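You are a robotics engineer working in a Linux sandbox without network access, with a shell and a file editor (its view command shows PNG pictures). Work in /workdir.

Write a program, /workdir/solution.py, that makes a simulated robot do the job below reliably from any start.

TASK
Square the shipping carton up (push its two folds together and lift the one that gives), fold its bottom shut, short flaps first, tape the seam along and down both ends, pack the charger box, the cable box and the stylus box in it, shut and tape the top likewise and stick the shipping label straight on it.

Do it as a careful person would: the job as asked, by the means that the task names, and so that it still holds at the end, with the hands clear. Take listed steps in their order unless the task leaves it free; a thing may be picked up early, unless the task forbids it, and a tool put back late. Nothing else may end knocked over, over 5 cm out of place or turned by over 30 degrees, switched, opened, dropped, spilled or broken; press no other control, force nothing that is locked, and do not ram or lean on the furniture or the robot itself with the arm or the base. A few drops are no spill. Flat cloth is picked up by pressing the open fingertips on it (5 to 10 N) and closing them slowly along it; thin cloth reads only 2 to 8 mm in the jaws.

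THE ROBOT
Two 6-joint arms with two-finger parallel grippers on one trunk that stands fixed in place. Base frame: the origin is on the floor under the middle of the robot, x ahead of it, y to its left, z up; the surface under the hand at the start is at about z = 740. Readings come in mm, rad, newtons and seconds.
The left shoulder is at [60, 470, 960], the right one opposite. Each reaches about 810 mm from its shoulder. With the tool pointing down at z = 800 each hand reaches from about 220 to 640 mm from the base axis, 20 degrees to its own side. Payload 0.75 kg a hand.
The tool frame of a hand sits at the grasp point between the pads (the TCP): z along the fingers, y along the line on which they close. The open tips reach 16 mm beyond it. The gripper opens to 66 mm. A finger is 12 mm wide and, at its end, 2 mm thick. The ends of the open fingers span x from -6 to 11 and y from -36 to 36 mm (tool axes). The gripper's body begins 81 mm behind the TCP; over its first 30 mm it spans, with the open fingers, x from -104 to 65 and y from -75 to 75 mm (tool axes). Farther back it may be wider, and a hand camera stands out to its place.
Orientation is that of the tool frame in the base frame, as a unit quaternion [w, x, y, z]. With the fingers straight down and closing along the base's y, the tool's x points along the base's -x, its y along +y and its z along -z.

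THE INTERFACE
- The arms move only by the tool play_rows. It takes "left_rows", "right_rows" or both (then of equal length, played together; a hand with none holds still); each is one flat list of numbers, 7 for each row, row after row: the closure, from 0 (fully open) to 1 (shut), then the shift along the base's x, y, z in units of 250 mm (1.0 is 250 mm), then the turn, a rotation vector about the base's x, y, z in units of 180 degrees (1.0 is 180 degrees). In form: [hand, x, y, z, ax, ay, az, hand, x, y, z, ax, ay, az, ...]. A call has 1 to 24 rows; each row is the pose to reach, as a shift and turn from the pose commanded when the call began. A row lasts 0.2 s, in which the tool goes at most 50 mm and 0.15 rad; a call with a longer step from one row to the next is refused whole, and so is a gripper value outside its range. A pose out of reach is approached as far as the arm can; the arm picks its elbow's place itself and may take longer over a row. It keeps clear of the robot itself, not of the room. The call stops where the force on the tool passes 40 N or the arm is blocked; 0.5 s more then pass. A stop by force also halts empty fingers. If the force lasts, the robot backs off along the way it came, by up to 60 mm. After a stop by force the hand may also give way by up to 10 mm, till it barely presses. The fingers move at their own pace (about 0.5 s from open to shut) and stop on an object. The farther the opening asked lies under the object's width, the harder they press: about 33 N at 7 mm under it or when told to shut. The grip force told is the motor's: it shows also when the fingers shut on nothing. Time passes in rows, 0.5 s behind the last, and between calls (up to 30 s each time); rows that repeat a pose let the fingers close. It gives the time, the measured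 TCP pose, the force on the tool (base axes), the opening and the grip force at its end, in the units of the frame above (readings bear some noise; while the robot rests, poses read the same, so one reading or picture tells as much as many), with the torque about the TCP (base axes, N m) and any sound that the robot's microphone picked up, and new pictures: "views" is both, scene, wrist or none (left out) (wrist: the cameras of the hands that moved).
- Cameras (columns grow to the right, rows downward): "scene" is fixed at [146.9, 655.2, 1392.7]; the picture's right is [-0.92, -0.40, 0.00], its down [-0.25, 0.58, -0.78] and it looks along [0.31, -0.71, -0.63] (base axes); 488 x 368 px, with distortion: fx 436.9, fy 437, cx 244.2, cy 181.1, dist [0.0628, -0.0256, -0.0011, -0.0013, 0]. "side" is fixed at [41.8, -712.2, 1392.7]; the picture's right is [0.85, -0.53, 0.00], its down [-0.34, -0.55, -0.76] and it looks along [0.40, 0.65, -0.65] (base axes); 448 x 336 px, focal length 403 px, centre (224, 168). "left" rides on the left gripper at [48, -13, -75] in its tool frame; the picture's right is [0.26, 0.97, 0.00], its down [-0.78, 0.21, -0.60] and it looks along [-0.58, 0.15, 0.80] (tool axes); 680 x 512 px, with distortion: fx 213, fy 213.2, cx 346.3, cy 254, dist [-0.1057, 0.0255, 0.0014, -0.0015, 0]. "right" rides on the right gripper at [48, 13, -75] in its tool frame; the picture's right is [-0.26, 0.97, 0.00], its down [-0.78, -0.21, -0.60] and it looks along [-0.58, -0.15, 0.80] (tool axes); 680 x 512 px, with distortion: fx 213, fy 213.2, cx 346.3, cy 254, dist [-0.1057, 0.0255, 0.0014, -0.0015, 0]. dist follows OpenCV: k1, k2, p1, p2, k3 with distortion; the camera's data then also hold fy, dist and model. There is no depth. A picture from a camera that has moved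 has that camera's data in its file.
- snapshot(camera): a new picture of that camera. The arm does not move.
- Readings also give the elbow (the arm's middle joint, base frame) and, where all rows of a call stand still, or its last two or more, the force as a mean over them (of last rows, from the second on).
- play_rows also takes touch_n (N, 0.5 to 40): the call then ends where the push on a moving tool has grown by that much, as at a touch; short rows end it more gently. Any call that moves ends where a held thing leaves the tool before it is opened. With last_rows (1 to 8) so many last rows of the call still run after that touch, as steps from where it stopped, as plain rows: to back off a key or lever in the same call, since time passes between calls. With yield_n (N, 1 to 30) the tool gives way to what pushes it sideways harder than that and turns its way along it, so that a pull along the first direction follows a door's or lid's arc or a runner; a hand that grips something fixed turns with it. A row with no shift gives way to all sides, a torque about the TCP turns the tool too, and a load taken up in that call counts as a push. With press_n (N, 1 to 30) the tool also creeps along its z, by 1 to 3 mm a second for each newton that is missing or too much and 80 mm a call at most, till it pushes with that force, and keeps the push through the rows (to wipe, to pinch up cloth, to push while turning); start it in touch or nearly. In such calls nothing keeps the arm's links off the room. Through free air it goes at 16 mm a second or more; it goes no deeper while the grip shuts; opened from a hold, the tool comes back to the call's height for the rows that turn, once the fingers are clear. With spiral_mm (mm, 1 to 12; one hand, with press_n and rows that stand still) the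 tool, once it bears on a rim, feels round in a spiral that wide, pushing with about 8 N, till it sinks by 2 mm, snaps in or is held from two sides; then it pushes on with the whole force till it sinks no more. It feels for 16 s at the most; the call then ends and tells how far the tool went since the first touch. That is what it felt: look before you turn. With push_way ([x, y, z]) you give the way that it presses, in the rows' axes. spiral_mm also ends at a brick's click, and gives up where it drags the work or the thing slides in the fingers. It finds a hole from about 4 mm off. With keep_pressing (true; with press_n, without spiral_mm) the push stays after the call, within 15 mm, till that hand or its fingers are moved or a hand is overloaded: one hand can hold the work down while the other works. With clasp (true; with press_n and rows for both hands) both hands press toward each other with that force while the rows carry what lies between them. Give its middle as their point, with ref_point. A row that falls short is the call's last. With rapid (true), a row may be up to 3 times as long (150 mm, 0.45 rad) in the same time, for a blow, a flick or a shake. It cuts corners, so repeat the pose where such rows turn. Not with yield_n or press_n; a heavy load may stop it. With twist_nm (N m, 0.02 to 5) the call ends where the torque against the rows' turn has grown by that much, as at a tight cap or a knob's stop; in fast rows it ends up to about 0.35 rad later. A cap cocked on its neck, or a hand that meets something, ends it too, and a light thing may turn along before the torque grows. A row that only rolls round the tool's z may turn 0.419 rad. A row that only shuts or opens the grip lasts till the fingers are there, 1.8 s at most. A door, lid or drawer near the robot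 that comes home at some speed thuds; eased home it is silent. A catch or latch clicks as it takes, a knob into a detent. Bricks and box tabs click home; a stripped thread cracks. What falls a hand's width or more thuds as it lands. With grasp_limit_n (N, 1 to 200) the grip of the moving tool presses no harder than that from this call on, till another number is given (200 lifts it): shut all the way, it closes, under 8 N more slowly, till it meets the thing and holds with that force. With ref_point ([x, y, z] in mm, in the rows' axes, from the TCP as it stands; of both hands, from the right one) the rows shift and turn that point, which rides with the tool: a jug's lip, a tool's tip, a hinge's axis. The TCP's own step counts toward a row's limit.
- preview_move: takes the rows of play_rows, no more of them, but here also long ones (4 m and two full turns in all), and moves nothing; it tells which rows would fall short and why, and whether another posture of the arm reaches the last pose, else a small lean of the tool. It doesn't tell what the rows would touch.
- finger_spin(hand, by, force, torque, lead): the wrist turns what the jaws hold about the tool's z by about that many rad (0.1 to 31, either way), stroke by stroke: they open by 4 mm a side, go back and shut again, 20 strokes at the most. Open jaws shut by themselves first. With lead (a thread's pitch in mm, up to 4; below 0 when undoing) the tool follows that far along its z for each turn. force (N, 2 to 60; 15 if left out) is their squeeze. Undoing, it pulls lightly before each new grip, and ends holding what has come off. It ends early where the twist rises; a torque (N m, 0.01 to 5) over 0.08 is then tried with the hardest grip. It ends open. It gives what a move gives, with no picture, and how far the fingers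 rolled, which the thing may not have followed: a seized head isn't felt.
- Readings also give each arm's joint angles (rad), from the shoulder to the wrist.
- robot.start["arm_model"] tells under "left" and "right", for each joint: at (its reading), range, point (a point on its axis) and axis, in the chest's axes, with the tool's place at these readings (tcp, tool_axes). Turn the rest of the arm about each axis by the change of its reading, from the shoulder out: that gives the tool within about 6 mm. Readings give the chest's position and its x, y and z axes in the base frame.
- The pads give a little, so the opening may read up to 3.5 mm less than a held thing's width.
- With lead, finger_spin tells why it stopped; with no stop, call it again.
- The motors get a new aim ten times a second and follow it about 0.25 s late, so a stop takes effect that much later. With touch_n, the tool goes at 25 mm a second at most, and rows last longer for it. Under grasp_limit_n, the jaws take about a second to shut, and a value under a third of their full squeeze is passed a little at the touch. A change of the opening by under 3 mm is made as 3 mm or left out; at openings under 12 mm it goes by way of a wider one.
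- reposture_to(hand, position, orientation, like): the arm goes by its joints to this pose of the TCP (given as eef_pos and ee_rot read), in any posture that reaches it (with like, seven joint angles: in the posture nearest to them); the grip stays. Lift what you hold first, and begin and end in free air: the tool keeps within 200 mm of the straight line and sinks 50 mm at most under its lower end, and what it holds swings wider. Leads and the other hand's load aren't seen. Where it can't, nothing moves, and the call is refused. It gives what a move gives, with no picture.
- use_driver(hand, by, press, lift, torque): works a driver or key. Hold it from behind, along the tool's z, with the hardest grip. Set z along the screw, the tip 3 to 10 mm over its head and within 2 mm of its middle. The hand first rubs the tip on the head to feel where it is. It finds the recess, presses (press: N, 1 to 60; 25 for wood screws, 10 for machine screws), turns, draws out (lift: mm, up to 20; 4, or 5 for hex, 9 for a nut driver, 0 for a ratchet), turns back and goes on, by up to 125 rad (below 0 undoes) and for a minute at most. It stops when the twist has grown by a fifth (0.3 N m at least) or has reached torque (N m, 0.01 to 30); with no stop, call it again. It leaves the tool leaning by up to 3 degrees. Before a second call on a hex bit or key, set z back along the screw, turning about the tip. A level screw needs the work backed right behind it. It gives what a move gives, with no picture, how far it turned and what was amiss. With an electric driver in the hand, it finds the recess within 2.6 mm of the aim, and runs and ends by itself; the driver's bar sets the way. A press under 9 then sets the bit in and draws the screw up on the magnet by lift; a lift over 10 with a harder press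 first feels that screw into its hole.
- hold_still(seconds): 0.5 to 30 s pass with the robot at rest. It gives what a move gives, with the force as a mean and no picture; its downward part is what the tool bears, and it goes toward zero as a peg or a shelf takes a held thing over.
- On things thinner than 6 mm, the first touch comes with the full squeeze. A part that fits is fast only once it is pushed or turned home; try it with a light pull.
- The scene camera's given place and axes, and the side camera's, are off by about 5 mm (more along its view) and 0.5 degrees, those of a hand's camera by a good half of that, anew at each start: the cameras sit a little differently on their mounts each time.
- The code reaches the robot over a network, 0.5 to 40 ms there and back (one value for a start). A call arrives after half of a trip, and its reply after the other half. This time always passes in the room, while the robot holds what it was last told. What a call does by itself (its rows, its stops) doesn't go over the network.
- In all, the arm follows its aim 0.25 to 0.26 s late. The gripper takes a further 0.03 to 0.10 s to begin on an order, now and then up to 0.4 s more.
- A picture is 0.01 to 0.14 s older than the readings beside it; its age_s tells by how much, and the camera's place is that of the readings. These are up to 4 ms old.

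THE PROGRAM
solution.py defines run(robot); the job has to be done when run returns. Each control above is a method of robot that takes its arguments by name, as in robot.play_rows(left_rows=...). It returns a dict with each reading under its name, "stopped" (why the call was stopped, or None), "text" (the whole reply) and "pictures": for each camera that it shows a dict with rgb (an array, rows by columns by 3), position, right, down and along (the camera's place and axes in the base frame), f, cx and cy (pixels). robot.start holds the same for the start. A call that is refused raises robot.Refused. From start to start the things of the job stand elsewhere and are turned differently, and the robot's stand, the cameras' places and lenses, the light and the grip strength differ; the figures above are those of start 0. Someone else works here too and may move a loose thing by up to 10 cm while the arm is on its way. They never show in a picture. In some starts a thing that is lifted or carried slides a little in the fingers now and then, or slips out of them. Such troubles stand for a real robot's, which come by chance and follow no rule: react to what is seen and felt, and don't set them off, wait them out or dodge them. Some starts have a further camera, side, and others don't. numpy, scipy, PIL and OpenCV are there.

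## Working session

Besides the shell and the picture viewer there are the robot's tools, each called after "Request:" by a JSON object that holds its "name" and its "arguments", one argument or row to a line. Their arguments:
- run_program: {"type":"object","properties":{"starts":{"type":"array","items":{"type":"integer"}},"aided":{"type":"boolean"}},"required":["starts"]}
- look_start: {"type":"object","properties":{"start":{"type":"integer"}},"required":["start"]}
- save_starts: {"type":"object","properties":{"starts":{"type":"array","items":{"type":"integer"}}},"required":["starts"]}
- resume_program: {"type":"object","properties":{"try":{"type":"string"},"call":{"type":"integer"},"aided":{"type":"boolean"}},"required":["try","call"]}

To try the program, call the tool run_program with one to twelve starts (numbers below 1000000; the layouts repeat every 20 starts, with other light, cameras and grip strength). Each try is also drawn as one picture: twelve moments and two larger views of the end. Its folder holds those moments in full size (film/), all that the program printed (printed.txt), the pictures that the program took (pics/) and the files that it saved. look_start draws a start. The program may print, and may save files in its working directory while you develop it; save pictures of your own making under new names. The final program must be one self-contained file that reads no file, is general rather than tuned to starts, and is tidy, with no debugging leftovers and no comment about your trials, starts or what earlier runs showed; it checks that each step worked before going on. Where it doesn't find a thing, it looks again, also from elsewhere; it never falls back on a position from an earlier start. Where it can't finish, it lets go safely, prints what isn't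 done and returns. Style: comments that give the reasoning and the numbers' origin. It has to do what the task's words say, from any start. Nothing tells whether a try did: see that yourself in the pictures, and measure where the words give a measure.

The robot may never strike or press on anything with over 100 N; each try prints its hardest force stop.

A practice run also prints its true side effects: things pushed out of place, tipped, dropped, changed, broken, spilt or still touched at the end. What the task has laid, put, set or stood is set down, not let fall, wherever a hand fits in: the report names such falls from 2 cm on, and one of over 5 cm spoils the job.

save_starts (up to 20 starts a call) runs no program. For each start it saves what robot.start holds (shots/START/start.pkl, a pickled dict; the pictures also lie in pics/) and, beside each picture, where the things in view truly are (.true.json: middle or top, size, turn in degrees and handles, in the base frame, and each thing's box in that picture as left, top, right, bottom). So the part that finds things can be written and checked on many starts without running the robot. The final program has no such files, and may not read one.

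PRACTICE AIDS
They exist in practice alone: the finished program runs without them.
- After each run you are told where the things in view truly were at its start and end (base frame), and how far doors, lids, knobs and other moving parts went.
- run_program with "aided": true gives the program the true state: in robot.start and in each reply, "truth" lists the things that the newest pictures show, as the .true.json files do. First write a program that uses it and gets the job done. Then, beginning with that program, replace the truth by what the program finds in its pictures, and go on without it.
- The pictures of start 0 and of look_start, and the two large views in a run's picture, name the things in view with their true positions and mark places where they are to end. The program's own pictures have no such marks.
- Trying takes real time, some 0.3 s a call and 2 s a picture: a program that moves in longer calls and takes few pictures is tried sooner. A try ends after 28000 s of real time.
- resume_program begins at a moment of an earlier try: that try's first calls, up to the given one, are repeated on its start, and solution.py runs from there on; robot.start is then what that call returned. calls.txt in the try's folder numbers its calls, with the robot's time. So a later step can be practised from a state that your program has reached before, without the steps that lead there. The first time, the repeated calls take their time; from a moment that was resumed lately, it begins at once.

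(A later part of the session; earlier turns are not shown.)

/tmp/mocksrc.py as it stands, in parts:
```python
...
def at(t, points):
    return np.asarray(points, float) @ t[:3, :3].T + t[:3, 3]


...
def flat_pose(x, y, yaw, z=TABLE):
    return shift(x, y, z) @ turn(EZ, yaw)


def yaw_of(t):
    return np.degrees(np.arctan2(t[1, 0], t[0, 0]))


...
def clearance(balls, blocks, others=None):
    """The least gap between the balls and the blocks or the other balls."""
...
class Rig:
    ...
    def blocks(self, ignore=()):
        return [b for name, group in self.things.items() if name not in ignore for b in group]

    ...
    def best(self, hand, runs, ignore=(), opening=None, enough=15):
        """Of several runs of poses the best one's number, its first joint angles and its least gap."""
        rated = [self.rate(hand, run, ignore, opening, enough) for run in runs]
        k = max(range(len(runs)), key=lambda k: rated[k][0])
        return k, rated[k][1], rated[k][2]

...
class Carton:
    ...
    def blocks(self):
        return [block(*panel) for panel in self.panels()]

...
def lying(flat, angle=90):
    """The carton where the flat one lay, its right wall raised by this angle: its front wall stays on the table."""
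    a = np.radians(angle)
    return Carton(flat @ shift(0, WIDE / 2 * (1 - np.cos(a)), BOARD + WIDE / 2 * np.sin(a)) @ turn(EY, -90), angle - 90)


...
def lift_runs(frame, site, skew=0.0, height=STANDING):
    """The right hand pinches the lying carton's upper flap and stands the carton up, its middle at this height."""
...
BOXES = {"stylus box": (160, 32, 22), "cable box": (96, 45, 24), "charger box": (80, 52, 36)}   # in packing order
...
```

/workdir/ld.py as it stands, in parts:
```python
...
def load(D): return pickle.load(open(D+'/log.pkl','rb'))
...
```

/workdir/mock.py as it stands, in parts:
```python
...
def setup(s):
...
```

```bash
cd /workdir; for s in 1 2; do ./oo runs/087_start$s | sed -n '1,/== 2/p' | grep -v "carry\|sight_box\|SLID" | cut -c1-200; done; ./oo runs/087_start4 | grep -v "carry\|sight_box" | head -40 | cut -c1-200
```

```text
runs/087_start1
== 0 finding the things
18 [1.  3.3 1.7 1.1 1.9 1.  1.2 0.9 0.8 1.7 2.7 1.4 1.2 1.3]
   fixed scene [-58.9  13.3   3.4  -1.   -2.1  -2.1]
   fixed side None
#77 survey front 189 left 348 err -5 2 -0.4 | err -6 1 0.4 | err -4 -1 -0.2 | err -3 -7 -0.0 | err -4 2 0.5 | err 0 -5 -0.3
   cpu 20 t 167 saved at 77
== 1 squaring the carton
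site [ 385. -212.] flat [ 314.6 -297. ] -1.411169007734246 place [ 314.6 -297. ] -1.411169007734246 8.060834034575919
#112 sight_flat err -5 1 -0.7
  #125 STOP stopped in row 3 (left hand): the force on the tool passed its limit at 40 N (the readings are from after the stop); the commanded pose is now the measured one
Trouble with squaring the carton: a move was stopped (stopped in row 3 (left hand): the force on the tool passed its limit at 40 N (the readings are from after the stop); the commanded pose is now the
#125 TROUBLE Failed('a move was stopped (stopped in row 3 (left hand): the force on the tool passed its limit at 40 N (the readings are from after the stop); the commanded pose is now the measured one
#125  l[ 332 -104  751] e[-1  0  0] F[ 5 -5  0] w0 r[ 315 -460  776] e[0 0 0] F[-3  1  2] w66 C [ 324 -224  744] y-91 t1 wall 2,2 b:0,0,0?,0 t:0,0,0,0
#140 sight_carton [ 315. -314.  747.] y-2 err [-5  2  1  0  0  0] skew -87 (-88) [ 1  0 -1  6] ([0 0 0 0])
site [ 385. -212.] flat [ 314.9 -313.8] -2.1332332877254214 place [ 400. -350.] 0.0 -0.05325257732425115
#147 sight_flat err -5 2 0.0
  #152 STOP stopped in row 7 (right hand): the force on the tool passed its limit at 44 N (the readings are from after the stop); the commanded pose is now the measured one
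Trouble with squaring the carton: a move was stopped (stopped in row 7 (right hand): the force on the tool passed its limit at 44 N (the readings are from after the stop); the commanded pose is now th
#152 TROUBLE Failed('a move was stopped (stopped in row 7 (right hand): the force on the tool passed its limit at 44 N (the readings are from after the stop); the commanded pose is now the measured on
#152  l[ 305  386 1103] e[0 0 0] F[-4  1 -4] w14 r[ 314 -344  769] e[-1  0  0] F[-1 -1  5] w66 C [ 323 -240  742] y-92 t0 wall 2,2 b:0?,0,0,0 t:0,0,0,0
site [ 385. -212.] flat [ 314.8 -313.8] -1.9938977306163614 place [ 400. -350.] 0.0 -0.05325257732425115
#164 sight_flat err -5 1 -0.2
#175 sight_flat err -4 2 -0.1
   pushed [  -4.3 -185.     7.9] up 7.7 apart 369.4
   lifted [   2.3 -171.4   66.4] apart 362.4
#200 23 l[ 420 -149  750] e[19  8  4] F[-8 24 12] w0 r[ 407 -498  838] e[  2 -10   4] F[-2 -6 -6] w66 C [ 416 -274  742] y-92 t0 wall 24,24 b:0,0,0?,0 t:0,0,0,0
#201 90 l[ 411 -147  750] e[10  5  4] F[ 11 -10  -5] w0 r[ 407 -368  930] e[ 2 -2  5] F[ 4 -3 10] w66 C [ 413 -273  743] y-92 t1 wall 92,92 b:0,0,0,0 t:0,0,0?,0
#204 134 l[403   5 879] e[ 1  4 -2] F[ 5 -7 -6] w0 r[ 408 -252  881] e[ 3 -1  4] F[-6 -3  3] w66 C [ 410 -273  742] y-91 t0 wall 134,134 b:0,0,0,0 t:0?,0,0,0
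#217 sight_carton [ 406. -271.  818.] y-2 err [-4  6 -1  0  0  0] skew -6 (-3) [-6 -3  7  0] ([0 0 7 0])
   cpu 58 t 412 saved at 217
== 2 standing it up
runs/087_start2
== 0 finding the things
14 [1.5 1.5 1.2 2.9 1.1 1.6 2.  0.7 1.2 1.3 1.  1.9 1.2 1.1]
   fixed scene [ 1.7 18.8 -7.3 -0.6 -0.1  0.1]
   fixed side [ 1.5 -0.5  0.1  0.3 -1.  -0.4]
#63 survey front 198 left 396 err 4 -1 0.0 | err 2 -3 0.1 | err 5 -2 0.1 | err 3 7 0.5 | err -3 -5 -1.0 | err -4 2 0.5
   cpu 19 t 156 saved at 63
== 1 squaring the carton
site [ 385. -212.] flat [ 387.7 -285.8] 4.0438166430029305 place [ 360. -270.] 0.0 6.950945767000299
#116 sight_flat err 5 -1 -0.0
#129 sight_flat err 4 0 -0.7
   pushed [  -1.  -186.5    9.7] up 10.5 apart 370.4
   lifted [   3.7 -174.1   64.2] apart 363.9
#146 23 l[376 -76 751] e[11  8  4] F[-10  25  15] w0 r[ 375 -424  835] e[  3 -12   1] F[ -1 -11  -5] w66 C [ 373 -195  742] y-91 t0 wall 23,23 b:0,0,0,0 t:0,0,0?,0
#147 90 l[374 -74 751] e[9 4 4] F[ 6  0 -5] w0 r[ 380 -300  931] e[  6 -11   6] F[ -4 -18  17] w66 C [ 373 -198  743] y-90 t1 wall 90,90 b:0,0,0,0 t:0,0,0?,0
#150 134 l[366  78 880] e[-1  3 -2] F[ 6 -7 -7] w0 r[ 378 -174  881] e[2 0 4] F[-7 -6  5] w66 C [ 370 -194  742] y-90 t0 wall 135,135 b:0,0,0,0 t:0?,0,0,0
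#157 sight_carton [ 373. -205.  818.] y-1 err [5 1 0 0 0 0] skew -8 (-7) [-1  4 27 -1] ([ 0  0 27  0])
   cpu 21 t 317 saved at 157
== 2 standing it up
runs/087_start4
== 0 finding the things
15 [1.  2.1 1.4 1.2 2.2 1.1 1.4 1.5 1.8 0.7 1.  1.  2.  1.7]
   fixed scene [ 1.2 11.7 -1.3 -0.5 -0.3  0.3]
   fixed side [ 0.4 -0.5 -0.6  0.1 -0.1  0.3]
#73 survey front 198 left 396 err 2 3 0.4 | err 4 1 0.3 | err -0 3 0.4 | err -3 -1 -0.8 | err 2 -1 -1.0 | err -2 -0 0.8
   cpu 19 t 173 saved at 73
== 1 squaring the carton
site [ 385. -212.] flat [ 377.4 -246.8] 0.37755225421222405 place [ 360. -250.] 10.0 8.060834034576033
#112 sight_flat err 3 3 0.3
#122 sight_flat err 2 2 0.1
#133 sight_flat err 3 2 0.3
#143 sight_flat err 2 3 0.3
Trouble with squaring the carton: the flat carton did not come to its place.
#148 TROUBLE Failed('the flat carton did not come to its place') work_at:2290 square:2246 make_room:2231
#148  l[ 310  385 1118] e[0 1 5] F[ 3 -2  2] w59 r[ 365 -279  831] e[0 1 0] F[-2 -2 -8] w66 C [ 366 -179  742] y-89 t0 wall 2,2 b:0,0,0,0 t:0?,0,0,0
site [ 385. -212.] flat [ 360. -250.] 10.0 place [ 360. -250.] 10.0 8.060834034576033
#159 sight_flat err 3 4 0.2
#169 sight_flat err 2 3 0.4
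#179 sight_flat err 2 3 0.3
#190 sight_flat err 2 3 0.4
Trouble with squaring the carton: the flat carton did not come to its place.
#198 TROUBLE Failed('the flat carton did not come to its place') work_at:2290 square:2246 make_room:2231
#198  l[ 310  385 1119] e[-1  1  6] F[ 2 -1  0] w66 r[ 364 -279  830] e[-1  1 -1] F[-2 -2 -7] w66 C [ 366 -178  742] y-89 t0 wall 2,2 b:0,0,0,0 t:0?,0,0,0
site [ 385. -212.] flat [ 360. -250.] 10.0 place [ 360. -250.] 10.0 8.060834034576033
#209 sight_flat err 3 3 0.2
#219 sight_flat err 3 3 0.2
#229 sight_flat err 3 3 0.3
#239 sight_flat err 2 2 0.3
Trouble with squaring the carton: the flat carton did not come to its place.
#244 TROUBLE Failed('the flat carton did not come to its place') work_at:2290 square:2246 make_room:2231
#244  l[ 310  385 1119] e[-1  1  6] F[0 1 0] w66 r[ 364 -278  830] e[-2  1 -1] F[-3 -1 -8] w66 C [ 367 -177  742] y-89 t0 wall 2,2 b:0,0,0,0 t:0?,0,0,0
site [ 385. -212.] flat [ 360. -250.] 10.0 place [ 360. -250.] 10.0 8.060834034576033
#255 sight_flat err 2 3 0.3
#265 sight_flat err 3 3 0.5
#275 sight_flat err 3 3 0.7
#285 sight_flat err 3 3 0.8
Trouble with squaring the carton: the flat carton did not come to its place.
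#290 TROUBLE Failed('the flat carton did not come to its place') work_at:2290 square:2246 make_room:2231
#290  l[ 310  385 1119] e[-1  1  6] F[0 0 0] w66 r[ 363 -278  831] e[-2  1  0] F[-3 -1 -8] w66 C [ 366 -177  742] y-89 t0 wall 2,2 b:0,0,0,0 t:0?,0,0,0
```

```bash
cd /workdir && for s in 3 5 6 7 8; do ./oo runs/087_start$s | grep "runs\|survey\|TROUBLE\|pushed\|STOP\|sight_flat\|lifted\|site" | cut -c1-170 | head -20; done
```

```text
runs/087_start3
#68 survey front 288 left 390 err -2 -4 0.1 | err -6 -2 0.9 | err -6 -4 -1.2 | err 2 -1 -1.9 | err -4 -0 0.2 | err 3 -3 -0.2
site [ 398. -212.] flat [ 424.8 -253.8] -18.883259762666103 place [ 420. -250.] 0.0 10.652617999394892
#106 sight_flat err -2 -4 0.2
#118 sight_flat err -3 -3 -0.7
#128 sight_flat err -3 -3 -0.5
#138 sight_flat err -3 -3 -0.1
#143 TROUBLE Failed('the flat carton did not come to its place') work_at:2290 square:2246 make_room:2231
site [ 398. -212.] flat [ 420. -250.] 0.0 place [ 420. -250.] 0.0 10.652617999394892
#154 sight_flat err -2 -4 0.2
   pushed [  -0.4 -177.6    9.2] up 5.5 apart 372.3
   lifted [   1.9 -169.3   61. ] apart 370.5
   pushed [  -3.7 -175.9    9.9] up 9.8 apart 372.0
   lifted [  -0.2 -169.8   60.9] apart 371.2
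   pushed [   1.6 -175.5    6.5] up 0.0 apart 371.8
   lifted [   1.3 -168.4   58.6] apart 368.8
#207 TROUBLE Failed('the fold does not give') work_at:2290 square:2247 open_up:1611
#221 TROUBLE Failed('no room to square the carton') work_at:2290 square:2246 make_room:2222 plan:2217
#230 TROUBLE Failed('no room to square the carton') work_at:2290 square:2246 make_room:2222 plan:2217
runs/087_start5
#70 survey front 243 left 387 err -5 -7 -1.1 | err -8 -8 -0.5 | err -2 -13 -1.5 | err 5 5 -1.5 | err 4 -10 -2.3 | err -4 8 -1.0
site [ 385. -212.] flat [ 461.5 -258.3] 21.876882833099316 place [ 460. -230.] 10.0 6.425288492723624
#108 sight_flat err -4 -6 -0.9
#118 sight_flat err -3 -7 -0.4
  #137 STOP stopped in row 3 (left hand): the force on the tool passed its limit at 40 N (the readings are from after the stop); the commanded pose is now the measured on
#137 TROUBLE Failed('a move was stopped (stopped in row 3 (left hand): the force on the tool passed its limit at 40 N (the readings are from after the stop); the commande
site [ 385. -212.] flat [ 464.8 -247.8] 14.85112081252551 place [ 420. -170.] 10.0 -0.6674396450114433
#176 sight_flat err -3 -7 -0.8
site [ 385. -212.] flat [ 465.  -247.8] 15.18736820035139 place [ 420. -170.] 10.0 -0.6674396450114433
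#186 sight_flat err -3 -7 -0.9
site [ 385. -212.] flat [ 465.2 -247.6] 15.132556705275245 place [ 420. -170.] 10.0 -0.6674396450114433
#196 sight_flat err -3 -7 -0.8
runs/087_start6
#62 survey front 291 left 300 err -1 6 0.9 | err 4 4 1.7 | err -7 6 0.5 | err 8 -1 2.4 | err -4 7 1.6 | err 3 -6 0.6
site [ 401. -212.] flat [ 473.5 -344.4] 0.8710154697788993 place [ 400. -330.] 0.0 7.926875817990776
#116 sight_flat err -1 7 0.8
#128 sight_flat err -2 6 1.6
#139 sight_flat err -2 6 0.9
#150 sight_flat err -3 6 0.8
#155 TROUBLE Failed('the flat carton did not come to its place') work_at:2290 square:2246 make_room:2231
site [ 401. -212.] flat [ 400. -330.] 0.0 place [ 400. -330.] 0.0 7.926875817990776
#166 sight_flat err -2 6 0.7
#176 sight_flat err -4 6 0.6
#186 sight_flat err -4 6 0.4
#198 sight_flat err -3 5 0.5
#203 TROUBLE Failed('the flat carton did not come to its place') work_at:2290 square:2246 make_room:2231
site [ 401. -212.] flat [ 400. -330.] 0.0 place [ 400. -330.] 0.0 7.926875817990776
#214 sight_flat err -3 6 0.5
#224 sight_flat err -4 5 0.5
#234 sight_flat err -4 5 0.5
#244 sight_flat err -3 5 0.6
#249 TROUBLE Failed('the flat carton did not come to its place') work_at:2290 square:2246 make_room:2231
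runs/087_start7
#63 survey front 198 left 300 err 3 2 0.2 | err 2 2 0.6 | err 1 2 1.0 | err 0 -1 0.7 | err -1 1 -0.2 | err -2 1 0.4
site [ 385. -212.] flat [ 429.7 -342.1] 15.22284690208328 place [ 360. -350.] -10.0 7.525154580133453
#106 sight_flat err 3 2 0.3
#116 sight_flat err 2 2 0.1
#127 sight_flat err 2 2 0.6
#139 sight_flat err 3 3 0.4
#147 TROUBLE Failed('the flat carton did not come to its place') work_at:2290 square:2246 make_room:2231
site [ 385. -212.] flat [ 360. -350.] -10.0 place [ 360. -350.] -10.0 7.525154580133453
#158 sight_flat err 3 2 0.5
  #164 STOP stopped in row 7 (right hand): the force on the tool passed its limit at 43 N (the readings are from after the stop); the commanded pose is now the measured o
#164 TROUBLE Failed('a move was stopped (stopped in row 7 (right hand): the force on the tool passed its limit at 43 N (the readings are from after the stop); the command
site [ 385. -212.] flat [ 364.4 -348.9] -10.545782492063436 place [ 360. -350.] -10.0 7.525154580133453
#176 sight_flat err 3 2 0.4
#189 sight_flat err 2 2 0.3
#202 sight_flat err 3 2 0.2
#214 sight_flat err 2 2 0.1
#219 TROUBLE Failed('the flat carton did not come to its place') work_at:2290 square:2246 make_room:2231
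site [ 385. -212.] flat [ 360. -350.] -10.0 place [ 360. -350.] -10.0 7.525154580133453
#230 sight_flat err 2 2 -0.0
runs/087_start8
#76 survey front 186 left 393 err 1 -5 -0.4 | err -1 -6 0.3 | err 2 -6 -0.3 | err 2 -4 -0.8 | err 3 4 -0.6 | err 4 4 0.7
site [ 385. -212.] flat [ 352.2 -233.2] 24.57537042598748 place [ 320. -270.] 0.0 4.0
#101 sight_flat err 2 -5 -0.4
#112 sight_flat err 2 -4 -0.6
#122 sight_flat err 4 -4 0.3
#134 sight_flat err 3 -4 0.1
#141 TROUBLE Failed('the flat carton did not come to its place') work_at:2290 square:2246 make_room:2231
site [ 385. -212.] flat [ 320. -270.] 0.0 place [ 320. -270.] 0.0 4.0
#152 sight_flat err 3 -4 0.1
#162 sight_flat err 3 -4 -0.1
#172 sight_flat err 3 -4 -0.1
#182 sight_flat err 3 -5 -0.3
#189 TROUBLE Failed('the flat carton did not come to its place') work_at:2290 square:2246 make_room:2231
site [ 385. -212.] flat [ 320. -270.] 0.0 place [ 320. -270.] 0.0 4.0
#200 sight_flat err 3 -5 -0.4
#210 sight_flat err 3 -4 -0.5
#223 sight_flat err 3 -4 -0.6
#234 sight_flat err 3 -4 -0.6
#239 TROUBLE Failed('the flat carton did not come to its place') work_at:2290 square:2246 make_room:2231
```

```bash
cd /workdir; ./oo runs/087_start3 | sed -n '/#154/,/#207/p' | cut -c1-220 | head -24; grep -n "approach" runs/087_start{1,2,3,5}/out.txt | cut -c1-120 | head -30
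```

```text
#154 sight_flat err -2 -4 0.2
   pushed [  -0.4 -177.6    9.2] up 5.5 apart 372.3
   lifted [   1.9 -169.3   61. ] apart 370.5
#177 23 l[493 -59 750] e[21 14  4] F[-8 21 11] w0 r[ 394 -400  832] e[ 0 -8 -2] F[-3 -7 -7] w66 C [ 461 -173  749] y-107 t4 wall 13,13 b:0,0,0?,0 t:0,0,0,0
   pushed [  -3.7 -175.9    9.9] up 9.8 apart 372.0
   lifted [  -0.2 -169.8   60.9] apart 371.2
#194 23 l[493 -58 756] e[21 16 11] F[-8 19  2] w0 r[ 392 -400  832] e[-2 -8 -2] F[-3 -7 -6] w66 C [ 460 -171  753] y-107 t4 wall 10,10 b:0,0,0?,0 t:0,0,0,0
   pushed [   1.6 -175.5    6.5] up 0.0 apart 371.8
   lifted [   1.3 -168.4   58.6] apart 368.8
#206 23 l[496 -59 760] e[23 15 15] F[-11  20   3] w0 r[ 394 -399  830] e[ 0 -7 -4] F[-5 -7 -8] w66 C [ 462 -172  751] y-108 t1 wall 15,15 b:0,0,0?,0 t:0,0,0,0
Trouble with squaring the carton: the fold does not give.
#207 TROUBLE Failed('the fold does not give') work_at:2290 square:2247 open_up:1611
runs/087_start1/out.txt:26:   approach left 3 of 12 gap 44 [1.  0.7 1.4 0.8 0.5 0.5]
runs/087_start1/out.txt:27:   approach right 0 of 2 gap 67 [-0.4  0.1  2.4  0.6  0.9 -0.7]
runs/087_start1/out.txt:38:   approach right 1 of 8 gap 12 [ 0.5  0.1  2.3  0.   0.7 -1.1]
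runs/087_start1/out.txt:46:   approach right 1 of 8 gap 12 [ 0.5  0.1  2.3  0.   0.7 -1.1]
runs/087_start1/out.txt:50:   approach left 5 of 12 gap 28 [1.  0.9 1.  0.4 0.4 1.2]
runs/087_start1/out.txt:51:   approach right 0 of 2 gap 14 [-0.4  0.3  2.   0.5  1.1 -0.7]
runs/087_start1/out.txt:62:   approach right 3 of 8 gap 8 [ 1.6  0.2  2.7 -1.4  1.3  1.3]
runs/087_start1/out.txt:67:   approach right 3 of 4 gap 105 [ 0.3  0.3  1.4  0.5  1.4 -1.5]
runs/087_start1/out.txt:68:   approach left 10 of 12 gap 114 [1.1 0.5 1.7 0.5 0.2 1.2]
runs/087_start1/out.txt:72:   approach right 3 of 4 gap 103 [ 0.3  0.3  1.3  0.5  1.4 -1.5]
runs/087_start1/out.txt:73:   approach left 10 of 12 gap 114 [1.1 0.5 1.7 0.5 0.2 1.2]
runs/087_start1/out.txt:77:   approach left 1 of 6 gap 112 [0.9 0.4 1.4 0.9 0.6 2.2]
runs/087_start1/out.txt:78:   approach right 1 of 4 gap 127 [-0.1  0.1  1.8  0.8  1.5  1.2]
runs/087_start1/out.txt:84:   approach right 0 of 4 gap -inf None
runs/087_start1/out.txt:86:#318 TROUBLE Failed('the right hand has no room') work_at:2290 fold_shut:1750 true_up:1653 ap
runs/087_start1/out.txt:91:   approach right 0 of 4 gap -inf None
runs/087_start1/out.txt:93:#336 TROUBLE Failed('the right hand has no room') work_at:2290 fold_shut:1750 true_up:1653 ap
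runs/087_start1/out.txt:98:   approach right 0 of 4 gap -inf None
runs/087_start1/out.txt:100:#354 TROUBLE Failed('the right hand has no room') work_at:2290 fold_shut:1750 true_up:1653 a
runs/087_start1/out.txt:105:   approach right 0 of 4 gap -inf None
runs/087_start1/out.txt:107:#372 TROUBLE Failed('the right hand has no room') work_at:2290 fold_shut:1750 true_up:1653 a
runs/087_start2/out.txt:31:   approach right 1 of 8 gap 107 [ 0.4  0.3  2.   0.   0.8 -1.2]
runs/087_start2/out.txt:35:   approach left 6 of 12 gap 45 [ 1.   0.7  1.5  0.5  0.4 -2.2]
runs/087_start2/out.txt:36:   approach right 0 of 2 gap 5 [-0.2  0.2  2.2  0.6  1.  -0.6]
runs/087_start2/out.txt:46:   approach right 5 of 8 gap 8 [ 1.7  0.2  2.6 -1.4  1.3  1.3]
runs/087_start2/out.txt:51:   approach right 3 of 4 gap 190 [ 0.3  0.2  1.4  0.5  1.4 -1.5]
runs/087_start2/out.txt:52:   approach left 10 of 12 gap 114 [1.1 0.4 1.7 0.5 0.3 1. ]
runs/087_start2/out.txt:55:   approach left 2 of 6 gap 133 [ 1.   0.5  1.3  0.4  0.8 -0.6]
runs/087_start2/out.txt:56:   approach right 1 of 4 gap 107 [-0.1  0.1  1.8  0.8  1.6  1.2]
runs/087_start2/out.txt:61:   approach right 2 of 4 gap 135 [0.8 0.3 1.3 0.2 1.5 0.7]
```

```bash
cd /workdir && cat tr.py; python3 - <<'E'
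import pickle,numpy as np
for s,a,b in((1,119,126),(5,130,138),(2,140,146),(3,170,178),(1,192,201)):
    L=pickle.load(open(f'runs/087_start{s}/log.pkl','rb')); print(s)
    for d in L[a:b]: print(d['n'],d['call'][:4],d.get('left_eef_pos'),d.get('left_force'),d.get('right_eef_pos'),d.get('right_force'),np.round(d.get('left_joint angles',[0]),2)[[0,1,3,4,5]] if 'left_joint angles' in d else '')
E
```

```text
import sys
from ld import *
# tr.py RUN a b : per-call trace
D=sys.argv[1] if not sys.argv[1].isdigit() else glob.glob('runs/%03d_*'%int(sys.argv[1]))[0]
a,b=int(sys.argv[2]),int(sys.argv[3]); L=load(D)
for n in range(a,min(b,len(L))+1):
    g=replay(D,n) if n==a else g
    d=L[n-1]
    for t in d.get('truth') or []: g.robot.truth[t['name']]=dict(t,n=n)
    g.robot.n=n
    if 'left_eef_pos' in d: g.take(d)
    T=g.robot.truth; o='#%d %s'%(n,d['call'][:4])
    for h in HANDS:
        A=g.arms[h]; o+=' %s%s F%s w%.0f'%(h[0],at(A.tool,(2,0,14)).round().astype(int),A.force.round().astype(int),A.width)
    c=T.get('shipping carton'); P='shipping carton '
    w=lambda n_: '%d'%T[P+n_]['now']+('' if T[P+n_]['n']==n else '?') if P+n_ in T else '-'
    if c: o+=f" C{np.array(c['centre']).astype(int)} y{c['yaw']:.0f} t{c['tilt']}{'' if c['n']==n else '?'} W{w('left wall')}"+''.join(' '+e[0]+':'+','.join(w(s+' '+e+' flap') for s in('left','right','front','back')) for e in('bottom','top'))
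    print(o,d.get('heard') or '',(d.get('stopped') or '')[:40])
1
120 play [341.8, -94.9, 758.6] [-4.1, 8.6, 6.7] [317.2, -484.0, 844.9] [0.2, 0.1, 5.7] [0.99 0.94 1.3  1.01 0.45]
121 play [342.2, -99.5, 758.9] [-6.9, 13.3, 7.3] [315.8, -476.8, 776.0] [2.5, -3.5, 4.9] [1.   0.95 1.27 0.99 0.45]
122 play [342.1, -99.8, 758.9] [-6.2, 11.8, 7.1] [317.4, -473.7, 774.3] [2.3, -3.2, 4.5] [1.   0.95 1.27 0.99 0.45]
123 play [342.1, -100.0, 758.9] [-6.3, 10.0, 6.0] [315.9, -475.5, 776.8] [2.4, -2.6, 4.7] [1.   0.95 1.27 0.99 0.45]
124 play [342.1, -100.1, 758.6] [-5.7, 10.8, 6.8] [315.5, -470.1, 775.9] [3.2, -2.5, 3.2] [1.   0.95 1.27 0.99 0.45]
125 play [345.1, -101.8, 759.3] [5.1, -5.3, -0.1] [318.2, -468.8, 772.5] [-2.6, 1.4, 1.7] [0.99 0.96 1.24 0.95 0.48]
126 snap None None None None 
5
131 play [398.1, -49.8, 748.5] [-7.7, 13.6, 12.8] [520.1, -382.7, 776.6] [5.1, -3.4, -1.8] [0.92 0.9  1.38 0.88 0.3 ]
132 play [398.1, -49.8, 748.5] [-8.8, 14.0, 14.1] [518.6, -383.0, 777.0] [8.5, -3.5, -4.1] [0.92 0.9  1.38 0.88 0.3 ]
133 play [398.1, -49.8, 748.5] [-8.3, 14.1, 13.9] [517.4, -383.6, 777.2] [12.6, -3.9, -6.9] [0.92 0.9  1.38 0.88 0.3 ]
134 play [398.2, -49.8, 748.4] [-8.2, 13.2, 13.9] [516.0, -383.9, 778.2] [11.1, -4.1, -7.4] [0.92 0.9  1.38 0.88 0.3 ]
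135 play [398.2, -49.8, 748.4] [-8.3, 14.3, 13.8] [516.1, -383.7, 780.2] [10.1, -5.4, -8.2] [0.92 0.9  1.38 0.88 0.3 ]
136 play [398.2, -49.8, 748.4] [-7.7, 14.7, 15.2] [516.0, -383.9, 781.4] [10.8, -4.2, -7.5] [0.92 0.9  1.38 0.88 0.3 ]
137 play [400.3, -52.5, 751.0] [2.9, -2.5, -0.7] [515.0, -388.8, 783.3] [-11.9, -1.4, 1.4] [0.92 0.91 1.36 0.83 0.32]
138 snap None None None None 
2
141 play [365.3, -74.7, 749.3] [-3.5, 9.2, 10.3] [370.1, -433.4, 778.4] [5.4, -6.7, -5.8] [1.   0.9  1.38 0.8  0.25]
142 play [365.3, -74.7, 749.3] [-4.4, 10.2, 9.7] [368.6, -433.2, 778.4] [5.7, -6.4, -8.0] [1.   0.91 1.38 0.8  0.25]
143 play [365.3, -74.8, 749.3] [-4.1, 8.6, 9.2] [368.6, -433.3, 779.1] [6.5, -7.9, -9.0] [1.   0.91 1.38 0.8  0.25]
144 play [365.4, -74.8, 749.3] [-3.4, 9.6, 9.8] [367.9, -433.0, 779.8] [4.3, -5.9, -8.8] [1.   0.91 1.38 0.8  0.25]
145 play [372.1, -73.8, 749.4] [-13.7, 30.3, 17.9] [371.8, -430.5, 779.9] [9.4, -25.7, -5.4] [1.   0.91 1.36 0.74 0.26]
146 play [374.1, -73.7, 749.2] [-9.9, 24.6, 15.3] [375.3, -421.0, 837.2] [-1.0, -11.3, -4.7] [0.99 0.92 1.36 0.74 0.26]
3
171 play [477.1, -67.5, 752.4] [-7.2, 12.1, 8.4] [393.0, -415.2, 776.1] [-6.8, -1.7, 0.9] [0.78 1.16 0.87 0.84 0.65]
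172 play [477.1, -67.6, 752.4] [-8.0, 10.4, 6.8] [392.8, -415.2, 776.1] [-4.7, -2.0, -0.8] [0.78 1.16 0.87 0.84 0.65]
173 play [477.1, -67.6, 752.4] [-7.7, 9.3, 6.4] [391.9, -415.1, 776.3] [-5.1, -1.5, -2.8] [0.78 1.16 0.87 0.84 0.65]
174 play [477.2, -67.7, 752.2] [-6.8, 9.3, 6.5] [391.4, -415.0, 776.4] [-4.5, -2.4, -3.1] [0.78 1.16 0.87 0.84 0.66]
175 play [477.2, -67.7, 752.2] [-6.7, 9.0, 8.0] [391.6, -415.0, 776.5] [-2.5, -2.3, -3.0] [0.78 1.16 0.87 0.84 0.66]
176 play [489.8, -62.4, 752.5] [-10.8, 22.5, 11.9] [394.8, -405.3, 776.8] [-10.6, -14.9, -0.3] [0.76 1.17 0.84 0.82 0.65]
177 play [491.4, -61.5, 752.4] [-8.2, 21.4, 11.2] [397.7, -400.6, 830.7] [-3.3, -6.9, -7.1] [0.76 1.17 0.84 0.81 0.65]
178 play [479.7, -65.6, 752.2] [15.4, -12.4, -6.0] [389.5, -417.3, 778.8] [4.4, 0.0, 4.4] [0.77 1.15 0.87 0.85 0.65]
1
193 play [418.0, -145.8, 757.5] [-7.5, 13.3, 8.2] [405.8, -519.2, 774.1] [3.7, -7.3, -7.7] [1.   1.16 0.86 0.46 0.35]
194 play [418.2, -145.7, 757.5] [-6.9, 12.7, 7.3] [405.4, -519.3, 775.3] [6.0, -7.6, -8.0] [1.   1.16 0.86 0.46 0.35]
195 play [418.3, -145.7, 757.5] [-6.3, 12.2, 7.2] [405.1, -519.2, 777.1] [8.4, -7.7, -8.7] [1.   1.16 0.86 0.46 0.35]
196 play [418.3, -145.7, 757.5] [-5.8, 11.8, 8.1] [404.8, -519.2, 777.2] [4.4, -5.0, -7.5] [1.   1.16 0.86 0.46 0.35]
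197 play [418.4, -145.7, 757.5] [-5.6, 10.8, 7.3] [404.8, -519.2, 777.2] [4.9, -5.3, -4.3] [1.   1.16 0.86 0.46 0.35]
198 play [418.4, -145.7, 757.5] [-5.8, 10.6, 6.9] [404.8, -519.3, 777.2] [5.4, -6.3, -3.8] [1.   1.16 0.86 0.46 0.35]
199 play [429.3, -144.7, 757.6] [-12.9, 30.3, 13.5] [404.9, -516.9, 774.5] [8.6, -23.8, -5.0] [0.99 1.19 0.8  0.4  0.39]
200 play [431.2, -144.5, 757.6] [-8.4, 24.3, 11.8] [411.1, -505.7, 834.8] [-1.6, -6.2, -5.6] [0.99 1.19 0.79 0.4  0.39]
201 play [423.1, -142.0, 757.8] [11.2, -9.8, -5.3] [412.4, -374.0, 926.8] [3.7, -3.2, 10.1] [0.99 1.16 0.86 0.47 0.35]
```

```bash
cd /workdir && cat > /tmp/fe.py <<'E'
import sys; sys.argv=['x']; sys.path.insert(0,'/workdir')
from mock import *
def parts(job,flat):
    rig, skip = job.rig, ("carton", "table", "arm", *BOXES)
    corners = [(x, y, 10) for x in (-117, 0, 117) for y in (-175, -60, 60, 175)] + [(x, y, z) for x in (-117, 117) for y in (-35, 100, 185, 280) for z in (60, 110, 150)]
    if min(at(flat, corners[:12])[:, 0]) < job.front - 20: return 'F'
    if clearance(np.c_[at(flat, corners), np.full(len(corners), 10)], rig.blocks(skip))<0: return 'c'
    for ch,hand, runs, opening in (('p',"left", pin_runs, 0), ('s',"right", scoop_runs, 66),('l',"right", lambda f: lift_runs(lying(f).frame, job.site, -8), 24)):
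        r=rig.best(hand, runs(flat), skip, opening)[2]
        if r<0: return ch if r>-1e9 else ch.upper()
    return '.'
import os
S=[int(a) for a in os.environ['S'].split()]
for s in S:
    with contextlib.redirect_stdout(io.StringIO()): job=setup(s)
    job.site = flat_pose(max(385, job.front + 110), -212, 10)
    F=job.flat; print(s,F[:2,3].round(),round(yaw_of(F)),parts(job,F),' '.join(''.join(parts(job,flat_pose(x,y,yaw_of(F))) for x in range(300,500,20)) for y in range(-170,-371,-25)),flush=True)
E
export OMP_NUM_THREADS=1 OPENBLAS_NUM_THREADS=1; S="0 1 2 3 4 5 6 7 8 9" python3 /tmp/fe.py > /tmp/f1 & S="10 11 12 13 14 15 16 17 18 19" python3 /tmp/fe.py > /tmp/f2; wait; cat /tmp/f1 /tmp/f2
```

```text
0 [ 372. -184.] -2 . FFF...cccc FFF....ccc FFF....ccc FFF....... FFF......c FFF...cccc FFF..ccccc FFF...cccc FFF.PPcccc
1 [ 320. -298.] -1 . c.cccccccc c...cccccc c...cccccc c..ccccccc c.cccccccc c...cccccc c.....cccc c.....cccc c...PPcccc
2 [ 383. -284.] 4 s Fc.ccccccc Fc.ccccccc Fc.ccccccc Fc.ccccccc Fc..sssss. Fcssssssss Fc.ssssssP Fccccccccc Fccccccccc
3 [ 428. -250.] -19 F FFFFFFFccc FFFFFFFccc FFFFFFFccc FFFFFFFPPc FFFFFFFPcc FFFFFFFPcc FFFFFFFPcc FFFFFFFPcc FFFFFFFPcc
4 [ 375. -249.] 0 c c.cccccccp c.cccccccp c.cccccccp c.cccccccp c....ssssp c..sssssss c..cssssPc cccccccccc cccccccccc
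5 [ 463. -249.] 23 . FFFFFc.... FFFFFc.... FFFFFc.... FFFFFc.... FFFFFcs... FFFFFcsccc FFFFFccccc FFFFFccccc FFFFFccccc
6 [ 475. -349.] 0 c FFFFF..ccc FFFFF..ccc FFFFF..ccc FFFFF..ccc FFFFF..ccc FFFFF..ccc FFFFF..ccc FFFFF.Pccc FFFFFPPPPP
7 [ 427. -343.] 15 c FFcccccccc FFcccccccc FFcccccccc FFcccccccc FFcccccccc FFcc..cccc FFcc..cccc FFcclccccc FFccsccccc
8 [ 348. -228.] 25 c FFFccccccc FFFccccccc FFFccccccc FFFccccccc FFFccccccc FFFccccccc FFFccccccc FFFccccccc FFFccccccc
9 [ 336. -313.] -6 p cccccccccc cccccccccc ccccpppccc ccccppcccc ccccppcccc cccpppcccc c...ppcccc cssssPcccc ccsPPPcccc
10 [ 466. -224.] 37 . FFFFFFFc.c FFFFFFFc.c FFFFFFFc.c FFFFFFFc.c FFFFFFFc.c FFFFFFFc.c FFFFFFFc.c FFFFFFFcPc FFFFFFFcPc
11 [ 315. -314.] 12 c Fccccccccc Fccccccccc Fccccccccc Fccccccccc Fccccccccc Fccccccccc Fccccccccc Fccllccccc Fccccccccc
12 [ 442. -331.] -10 P FFFFcccccc FFFFcccccc FFFFcccccp FFFFcccccp FFFFcccccP FFFF...PPP FFFF..PPPP FFFFPPPPPP FFFFccccPP
13 [ 425. -249.] 0 c c...cccccc c...cccccc c...cccccc c...cccccc c......sss c.....ssss c.....ssPP cccccccccc cccccccccc
14 [ 421. -165.] -2 c c....ccccc c..ssssscc c..ssssccc cccccccccc cccccccccc cccccccccc cccccccccc cccccccccc cccccccccc
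15 [ 372. -329.] -18 P FFcccccccc FFppppcccc FFppppcccc FFppppcccc FFppppcccc FFpppPcccc FFpPPccccc FFPcPccccc FFcccccccc
16 [ 485. -350.] -8 P FFFFFFcccc FFFFFFcccc FFFFFFcccc FFFFFFcccc FFFFFF...P FFFFFF..PP FFFFFFPPPP FFFFFFPPPP FFFFFFPPPP
17 [ 475. -349.] 0 c FFFFF..ccc FFFFF..ccc FFFFF..ccc FFFFF..ccc FFFFF..ccc FFFFF..ccc FFFFF..ccc FFFFF.Pccc FFFFFPPPPP
18 [ 475. -249.] 0 c FFFFF..ccc FFFFF..ccc FFFFF..ccc FFFFF..ccc FFFFF..... FFFFF...ss FFFFF...cP FFFFFccccc FFFFFccccc
19 [ 401. -206.] 0 c c...cccccc c...cccccc c....ccccc c.....cccc c.....cccc c.....cccc c.....cccc c.....cccc c.sccccccc
```

```bash
cd /workdir && ./oo runs/087_start1 | sed -n '/== 2/,/#330/p' | cut -c1-230 | head -14; ./oo runs/087_start2 | sed -n '/== 2/,$p' | cut -c1-200 | head -75
```

```text
== 2 standing it up
#236 sight_carton [ 386. -212.  866.] y10 err [-4  5  0  0  0  0] skew -5 (-3) [0 1 0 1] ([-1  0  0  0])
   cpu 6 t 467 saved at 236
== 3 folding the bottom shut
#261 sight_carton [ 387. -207.  866.] y11 err [-6  8  0  0  0  0] skew -4 (0) [ 0  4  0 -3] ([0 0 0 0])
#290 sight_carton [ 386. -212.  866.] y11 err [-4  4  0  0  0  0] skew -2 (-1) [0 1 0 0] ([0 0 0 0])
#297 pushed l e[ 0 -1  2] F[-6  9  3] r e[ 0 -2 -1] F[-4 -2  3] C [ 382 -185  866] [ 0  0 62] skew -39 [[-1, 0, 0, 2], [0, 0, 0, 0]] mf3
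#302 pushed l e[ 0 -4 14] F[ 6 -7  9] r e[-2  0 -1] F[1 0 4] C [ 389 -242  866] [ 0  0 73] skew -34 [[-1, 0, 0, 1], [-1, 0, 2, 1]] mf3
#317 sight_carton [ 388. -103.  866.] y44 err [ 11 -11   0   0   0  -1] skew -3 (-12) [  1 -12   1  12] ([-1 -1  0  1])
Trouble with folding the bottom shut: the right hand has no room.
#318  l[ 302   63 1175] e[0 2 1] F[  6 -10   5] w0 r[ 376 -499 1174] e[ 0 -1  0] F[-9  6 -9] w40 C [ 313 -135  866] y-45 t90 wall 78,78 b:-1,1,0,-1 t:0,1?,0?,0
#335 sight_carton [382. -96. 866.] y44 err [ 5 -4  0  0  0 -1] skew -3 (-12) [ 1 -7  5 11] ([-1 -1  0  1])
Trouble with folding the bottom shut: the right hand has no room.
#336  l[ 376  183 1181] e[-2  1  6] F[ 0 -1 -5] w0 r[ 379 -390 1175] e[ 1 -1  0] F[-6  1 -5] w40 C [ 313 -135  866] y-45 t90 wall 78,78 b:-1,1,0,-1 t:0?,1?,0?,0?
== 2 standing it up
#176 sight_carton [ 378. -210.  866.] y10 err [ 4 -1  0  0  0  0] skew -13 (-12) [2 1 0 2] ([0 0 0 0])
   cpu 1 t 373 saved at 176
== 3 folding the bottom shut
#196 sight_carton [ 386. -212.  866.] y11 err [ 4 -1  0  0  0  0] skew 0 (1) [3 0 0 3] ([1 0 0 0])
#204 pushed l e[ 2 -1  3] F[-6 11  2] r e[-1  1  4] F[3 0 7] C [ 382 -211  867] [ 0  0 11] skew -0 [[1, 0, 0, 100], [0, 0, 1, 0]] mf1
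#209 pushed l e[ 8 -2 21] F[  9 -12  14] r e[-2  0 -1] F[ 0 -2  4] C [ 376 -211  866] [ 0  0 14] skew -3 [[0, 91, 0, 56], [1, 0, 0, 0]] mf1
#218 sight_carton [ 380. -211.  866.] y14 err [ 4 -1  0  0  0  0] skew -3 (-3) [ 3 52  0 57] ([ 1 50  0 56])
#222 down l e[1 1 0] F[ 7 -4  3] r e[0 0 3] F[ -8 -10   3] C [ 376 -210  866] [ 0  0 13] skew -3 [[1, 140, 0, 56], [1, 0, 1, 0]] mf1
  #223 STOP stopped in row 1 (right hand): the held thing left the tool; the commanded pose is now the measured one
#223 pinched l e[0 1 0] F[1 0 2] r e[-1  0  0] F[-4 -5 -2] C [ 374 -202  866] [ 0  0 13] skew -3 [[0, 151, 0, 56], [1, 0, 1, 0]] mf1
#232 sight_carton [ 378. -201.  866.] y13 err [4 0 0 0 0 0] skew -3 (-3) [  3 102   0  56] ([  0 104   0  56])
#239 down l e[ 0  1 -1] F[ 6 -3  2] r e[0 1 3] F[2 3 8] C [ 375 -203  869] [ 1  0 13] skew -3 [[0, 92, 0, 137], [1, 0, 1, 0]] mf1
  #240 STOP stopped in row 1 (right hand): the held thing left the tool; the commanded pose is now the measured one
#240 pinched l e[0 0 0] F[3 0 2] r e[0 0 0] F[2 0 2] C [ 377 -211  866] [ 0  0 13] skew -3 [[0, 92, 0, 152], [1, 0, 1, 0]] mf1
#249 sight_carton [ 381. -211.  866.] y13 err [ 4 -1  0  0  0  0] skew -3 (-3) [ 2 90  0 93] ([ 0 92  0 94])
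#258 pushed l e[-10  -4   2] F[-4  1  4] r e[4 2 8] F[11  3  4] C [ 362 -222  866] [0 0 8] skew -3 [[90, 92, 1, 92], [5, 0, 1, 0]] mf1
#263 pushed l e[ 2 -3 20] F[ 3 -7 11] r e[2 1 0] F[ 1 -1  3] C [ 372 -222  866] [0 0 6] skew -3 [[51, 92, 90, 92], [3, 0, 1, 0]] mf1
#272 sight_carton [ 373. -223.  866.] y6 err [ 4 -1  0  0  0  0] skew -3 (-3) [52 90 50 91] ([51 92 51 92])
   cpu 5 t 581 saved at 272
== 4 taping the bottom
#276 sight_gun err -1 -3 -0.1
#278 sight_gun err -2 -3 -0.1
#293 sight_carton [ 373. -224.  866.] y5 err [ 3 -1  0  0  0  0] skew -3 (-3) [51 89 51 93] ([51 92 51 92])
#300 (0, 45, 25) roller [-3. -5. 38.] phi 24 lean -1 play -1 e [ 2. -1. -5.] C [ 370. -222.] 6 
#307 (0, -4, 25) roller [ 1. 17. 13.] phi 30 lean -0 play 3 e [3. 0. 9.] C [ 370. -222.] 6 rip
#308 (-109, -4, 10) roller [ -0. -81.  11.] phi 17 lean 1 play 4 e [-1.  1. 11.] C [ 370. -222.] 6 rip, rip
#310 (-115, -4, 10) roller [   0. -102.   11.] phi 13 lean 1 play 4 e [-1.  1. 15.] C [ 370. -222.] 6 rip
#312 (-139, 4, 78) roller [  -6. -151.  -24.] phi 71 lean -1 play -2 e [-0. -0. -2.] C [ 370. -222.] 6 
#317 (-111, -1, 78) roller [  -1. -126.  -29.] phi 71 lean 0 play -8 e [ 0. -4. -1.] C [ 370. -222.] 6 rip
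#318 (-111, -47, 78) roller [  -3. -127.  -77.] phi 70 lean -0 play -8 e [ 1. -3. -1.] C [ 370. -222.] 6 
#319 (-243, -45, 40) roller [  -9. -267.  -63.] phi 33 lean -2 play -8 e [ 0.  0. -4.] C [ 370. -222.] 6 snap
#320 (-223, 60, 20) roller [  -7. -252.   50.] phi 14 lean -1 play -8 e [ 2. -3. -5.] C [ 370. -222.] 6 
#327 sight_carton [ 373. -224.  866.] y5 err [ 3 -2  0  0  0  0] skew -3 (-3) [87 88 87 92] ([90 92 90 92])
#329 (153, 35, 0) roller [  4. 150.  25.] phi -0 lean 1 play -2 e [ 1. -1. -7.] C [ 370. -223.] 6 
#341 (121, -38, 0, 6) roller [-12. 127. -46.] phi 1 lean -2 play 3 e [-0.  4. -8.] C [ 370. -223.] 6 
#342 (121, -38, 0, 9) roller [-11. 126. -45.] phi -0 lean -2 play 5 e [-2.  4. -5.] C [ 370. -223.] 5 
#343 (121, -38, 0, 12) roller [-10. 128. -44.] phi -0 lean -1 play 8 e [-2.  5. -4.] C [ 370. -223.] 5 rip
#344 (121, -2, 0, 16) roller [-19. 130. -11.] phi -0 lean -3 play 12 e [-2.  4. -7.] C [ 370. -223.] 5 
#345 (121, -2, 0, 19) roller [-23. 128. -10.] phi -1 lean -4 play 13 e [-3.  6. -6.] C [ 370. -223.] 5 
#346 (121, -2, 0, 22) roller [-26. 127.  -9.] phi -2 lean -5 play 15 e [-3.  6. -5.] C [ 370. -223.] 5 
#347 (105, 24, 0, 9) roller [-6. 78. 15.] phi -8 lean -1 play 0 e [ 2.  3. -8.] C [ 371. -223.] 6 
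#348 (105, -4, 0, 8) roller [-11.  57.  12.] phi -11 lean -1 play -5 e [ 0. -4. 11.] C [ 371. -223.] 6 snap, rip
#352 sight_carton [ 374. -224.  866.] y6 err [3 0 0 0 0 0] skew -2 (-3) [90 90 90 90] ([90 92 90 92])
#354 (-109, -4, 10) roller [ -5. -65.  12.] phi 21 lean 0 play 6 e [-1.  0. 13.] C [ 371. -223.] 6 rip
#356 (-115, -4, 10) roller [  0. -96.  11.] phi 14 lean 1 play 7 e [-1. -0. 14.] C [ 371. -223.] 6 rip
#362 (-139, 4, 78) roller [   4. -153.  -35.] phi 69 lean 2 play -3 e [-1.  0. -3.] C [ 371. -223.] 6 
#369 (-110, 0, 78) roller [ -10. -126.  -33.] phi 70 lean -3 play -9 e [ 1. -3. -2.] C [ 371. -223.] 6 
#370 (-110, -45, 78) roller [ -15. -127.  -81.] phi 70 lean -4 play -10 e [ 1. -3. -1.] C [ 371. -223.] 6 
#371 (-243, -45, 40) roller [ -17. -273.  -64.] phi 33 lean -4 play -10 e [ 2. -2. -4.] C [ 371. -223.] 6 snap
#372 (-223, 60, 20) roller [  -3. -247.   48.] phi 15 lean -1 play -8 e [ 1. -4. -6.] C [ 371. -223.] 6 
#383 sight_gun err -0 -4 -0.1
#395 sight_carton [ 374. -225.  866.] y5 err [ 4 -1  0  0  0  0] skew -2 (-3) [90 90 90 90] ([90 92 90 92])
   gaps [105 115 125 135 145]
#402 sight_gun err 0 -4 -0.0
#404 sight_gun err -2 -3 0.0
#426 sight_carton [ 374. -225.  866.] y6 err [ 4 -2  0  0  0  0] skew -3 (-3) [90 90 90 90] ([90 92 90 92])
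#428 (153, 35, 0) roller [ -5. 130.  28.] phi -0 lean -1 play 0 e [-0.  1. -6.] C [ 369. -201.] 6 
#437 (119, -37, 0, 6) roller [-13. 127. -48.] phi 5 lean -3 play 8 e [-2.  7. -8.] C [ 369. -206.] 7 rip
#438 (119, -1, 0, 10) roller [-18. 127. -11.] phi 4 lean -4 play 11 e [-3.  8. -7.] C [ 369. -206.] 7 
#439 (119, -1, 0, 13) roller [-21. 129. -12.] phi 4 lean -4 play 14 e [-4.  9. -7.] C [ 369. -206.] 7 
#440 (119, -1, 0, 16) roller [-25. 128. -12.] phi 3 lean -5 play 16 e [-4.  8. -7.] C [ 369. -206.] 7 
#441 (103, 25, 0, 3) roller [-5. 76. 12.] phi -3 lean -1 play -0 e [ 2.  5. -8.] C [ 369. -206.] 7 
#442 (103, -4, 0, 2) roller [-2. 74. 11.] phi -2 lean -0 play -2 e [ 1. -2. 20.] C [ 369. -206.] 7 snap, rip
#446 sight_carton [ 373. -207.  866.] y6 err [ 4 -1  0  0  0 -1] skew -2 (-3) [90 90 90 90] ([90 92 90 92])
#448 (-109, -4, 10) roller [ -2. -62.  12.] phi 21 lean 1 play 6 e [-1.  4. 14.] C [ 369. -206.] 7 rip
#450 (-115, -4, 10) roller [  1. -95.  11.] phi 14 lean 1 play 8 e [-2.  1. 15.] C [ 369. -206.] 7 rip
#459 (-139, 4, 78) roller [  -3. -151.  -36.] phi 69 lean 1 play -2 e [-3.  2. -6.] C [ 369. -207.] 7 
#468 (-112, 0, 78) roller [ -12. -126.  -36.] phi 70 lean -3 play -10 e [ 1. -0. -3.] C [ 369. -207.] 7 rip
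#469 (-112, -45, 78) roller [ -13. -127.  -82.] phi 69 lean -3 play -10 e [ 1.  0. -2.] C [ 369. -207.] 7 
#470 (-243, -45, 40) roller [ -19. -272.  -68.] phi 32 lean -4 play -10 e [ 0.  2. -6.] C [ 369. -207.] 7 snap
#471 (-223, 60, 20) roller [   0. -248.   48.] phi 14 lean 0 play -8 e [ 3. -1. -6.] C [ 369. -207.] 7 
#482 sight_gun err -1 -4 0.4
#488 sight_carton [ 372. -207.  866.] y6 err [ 4 -1  0  0  0  0] skew -3 (-3) [90 90 90 90] ([90 92 90 92])
   gaps [-135  105  115  125  135  145]
```

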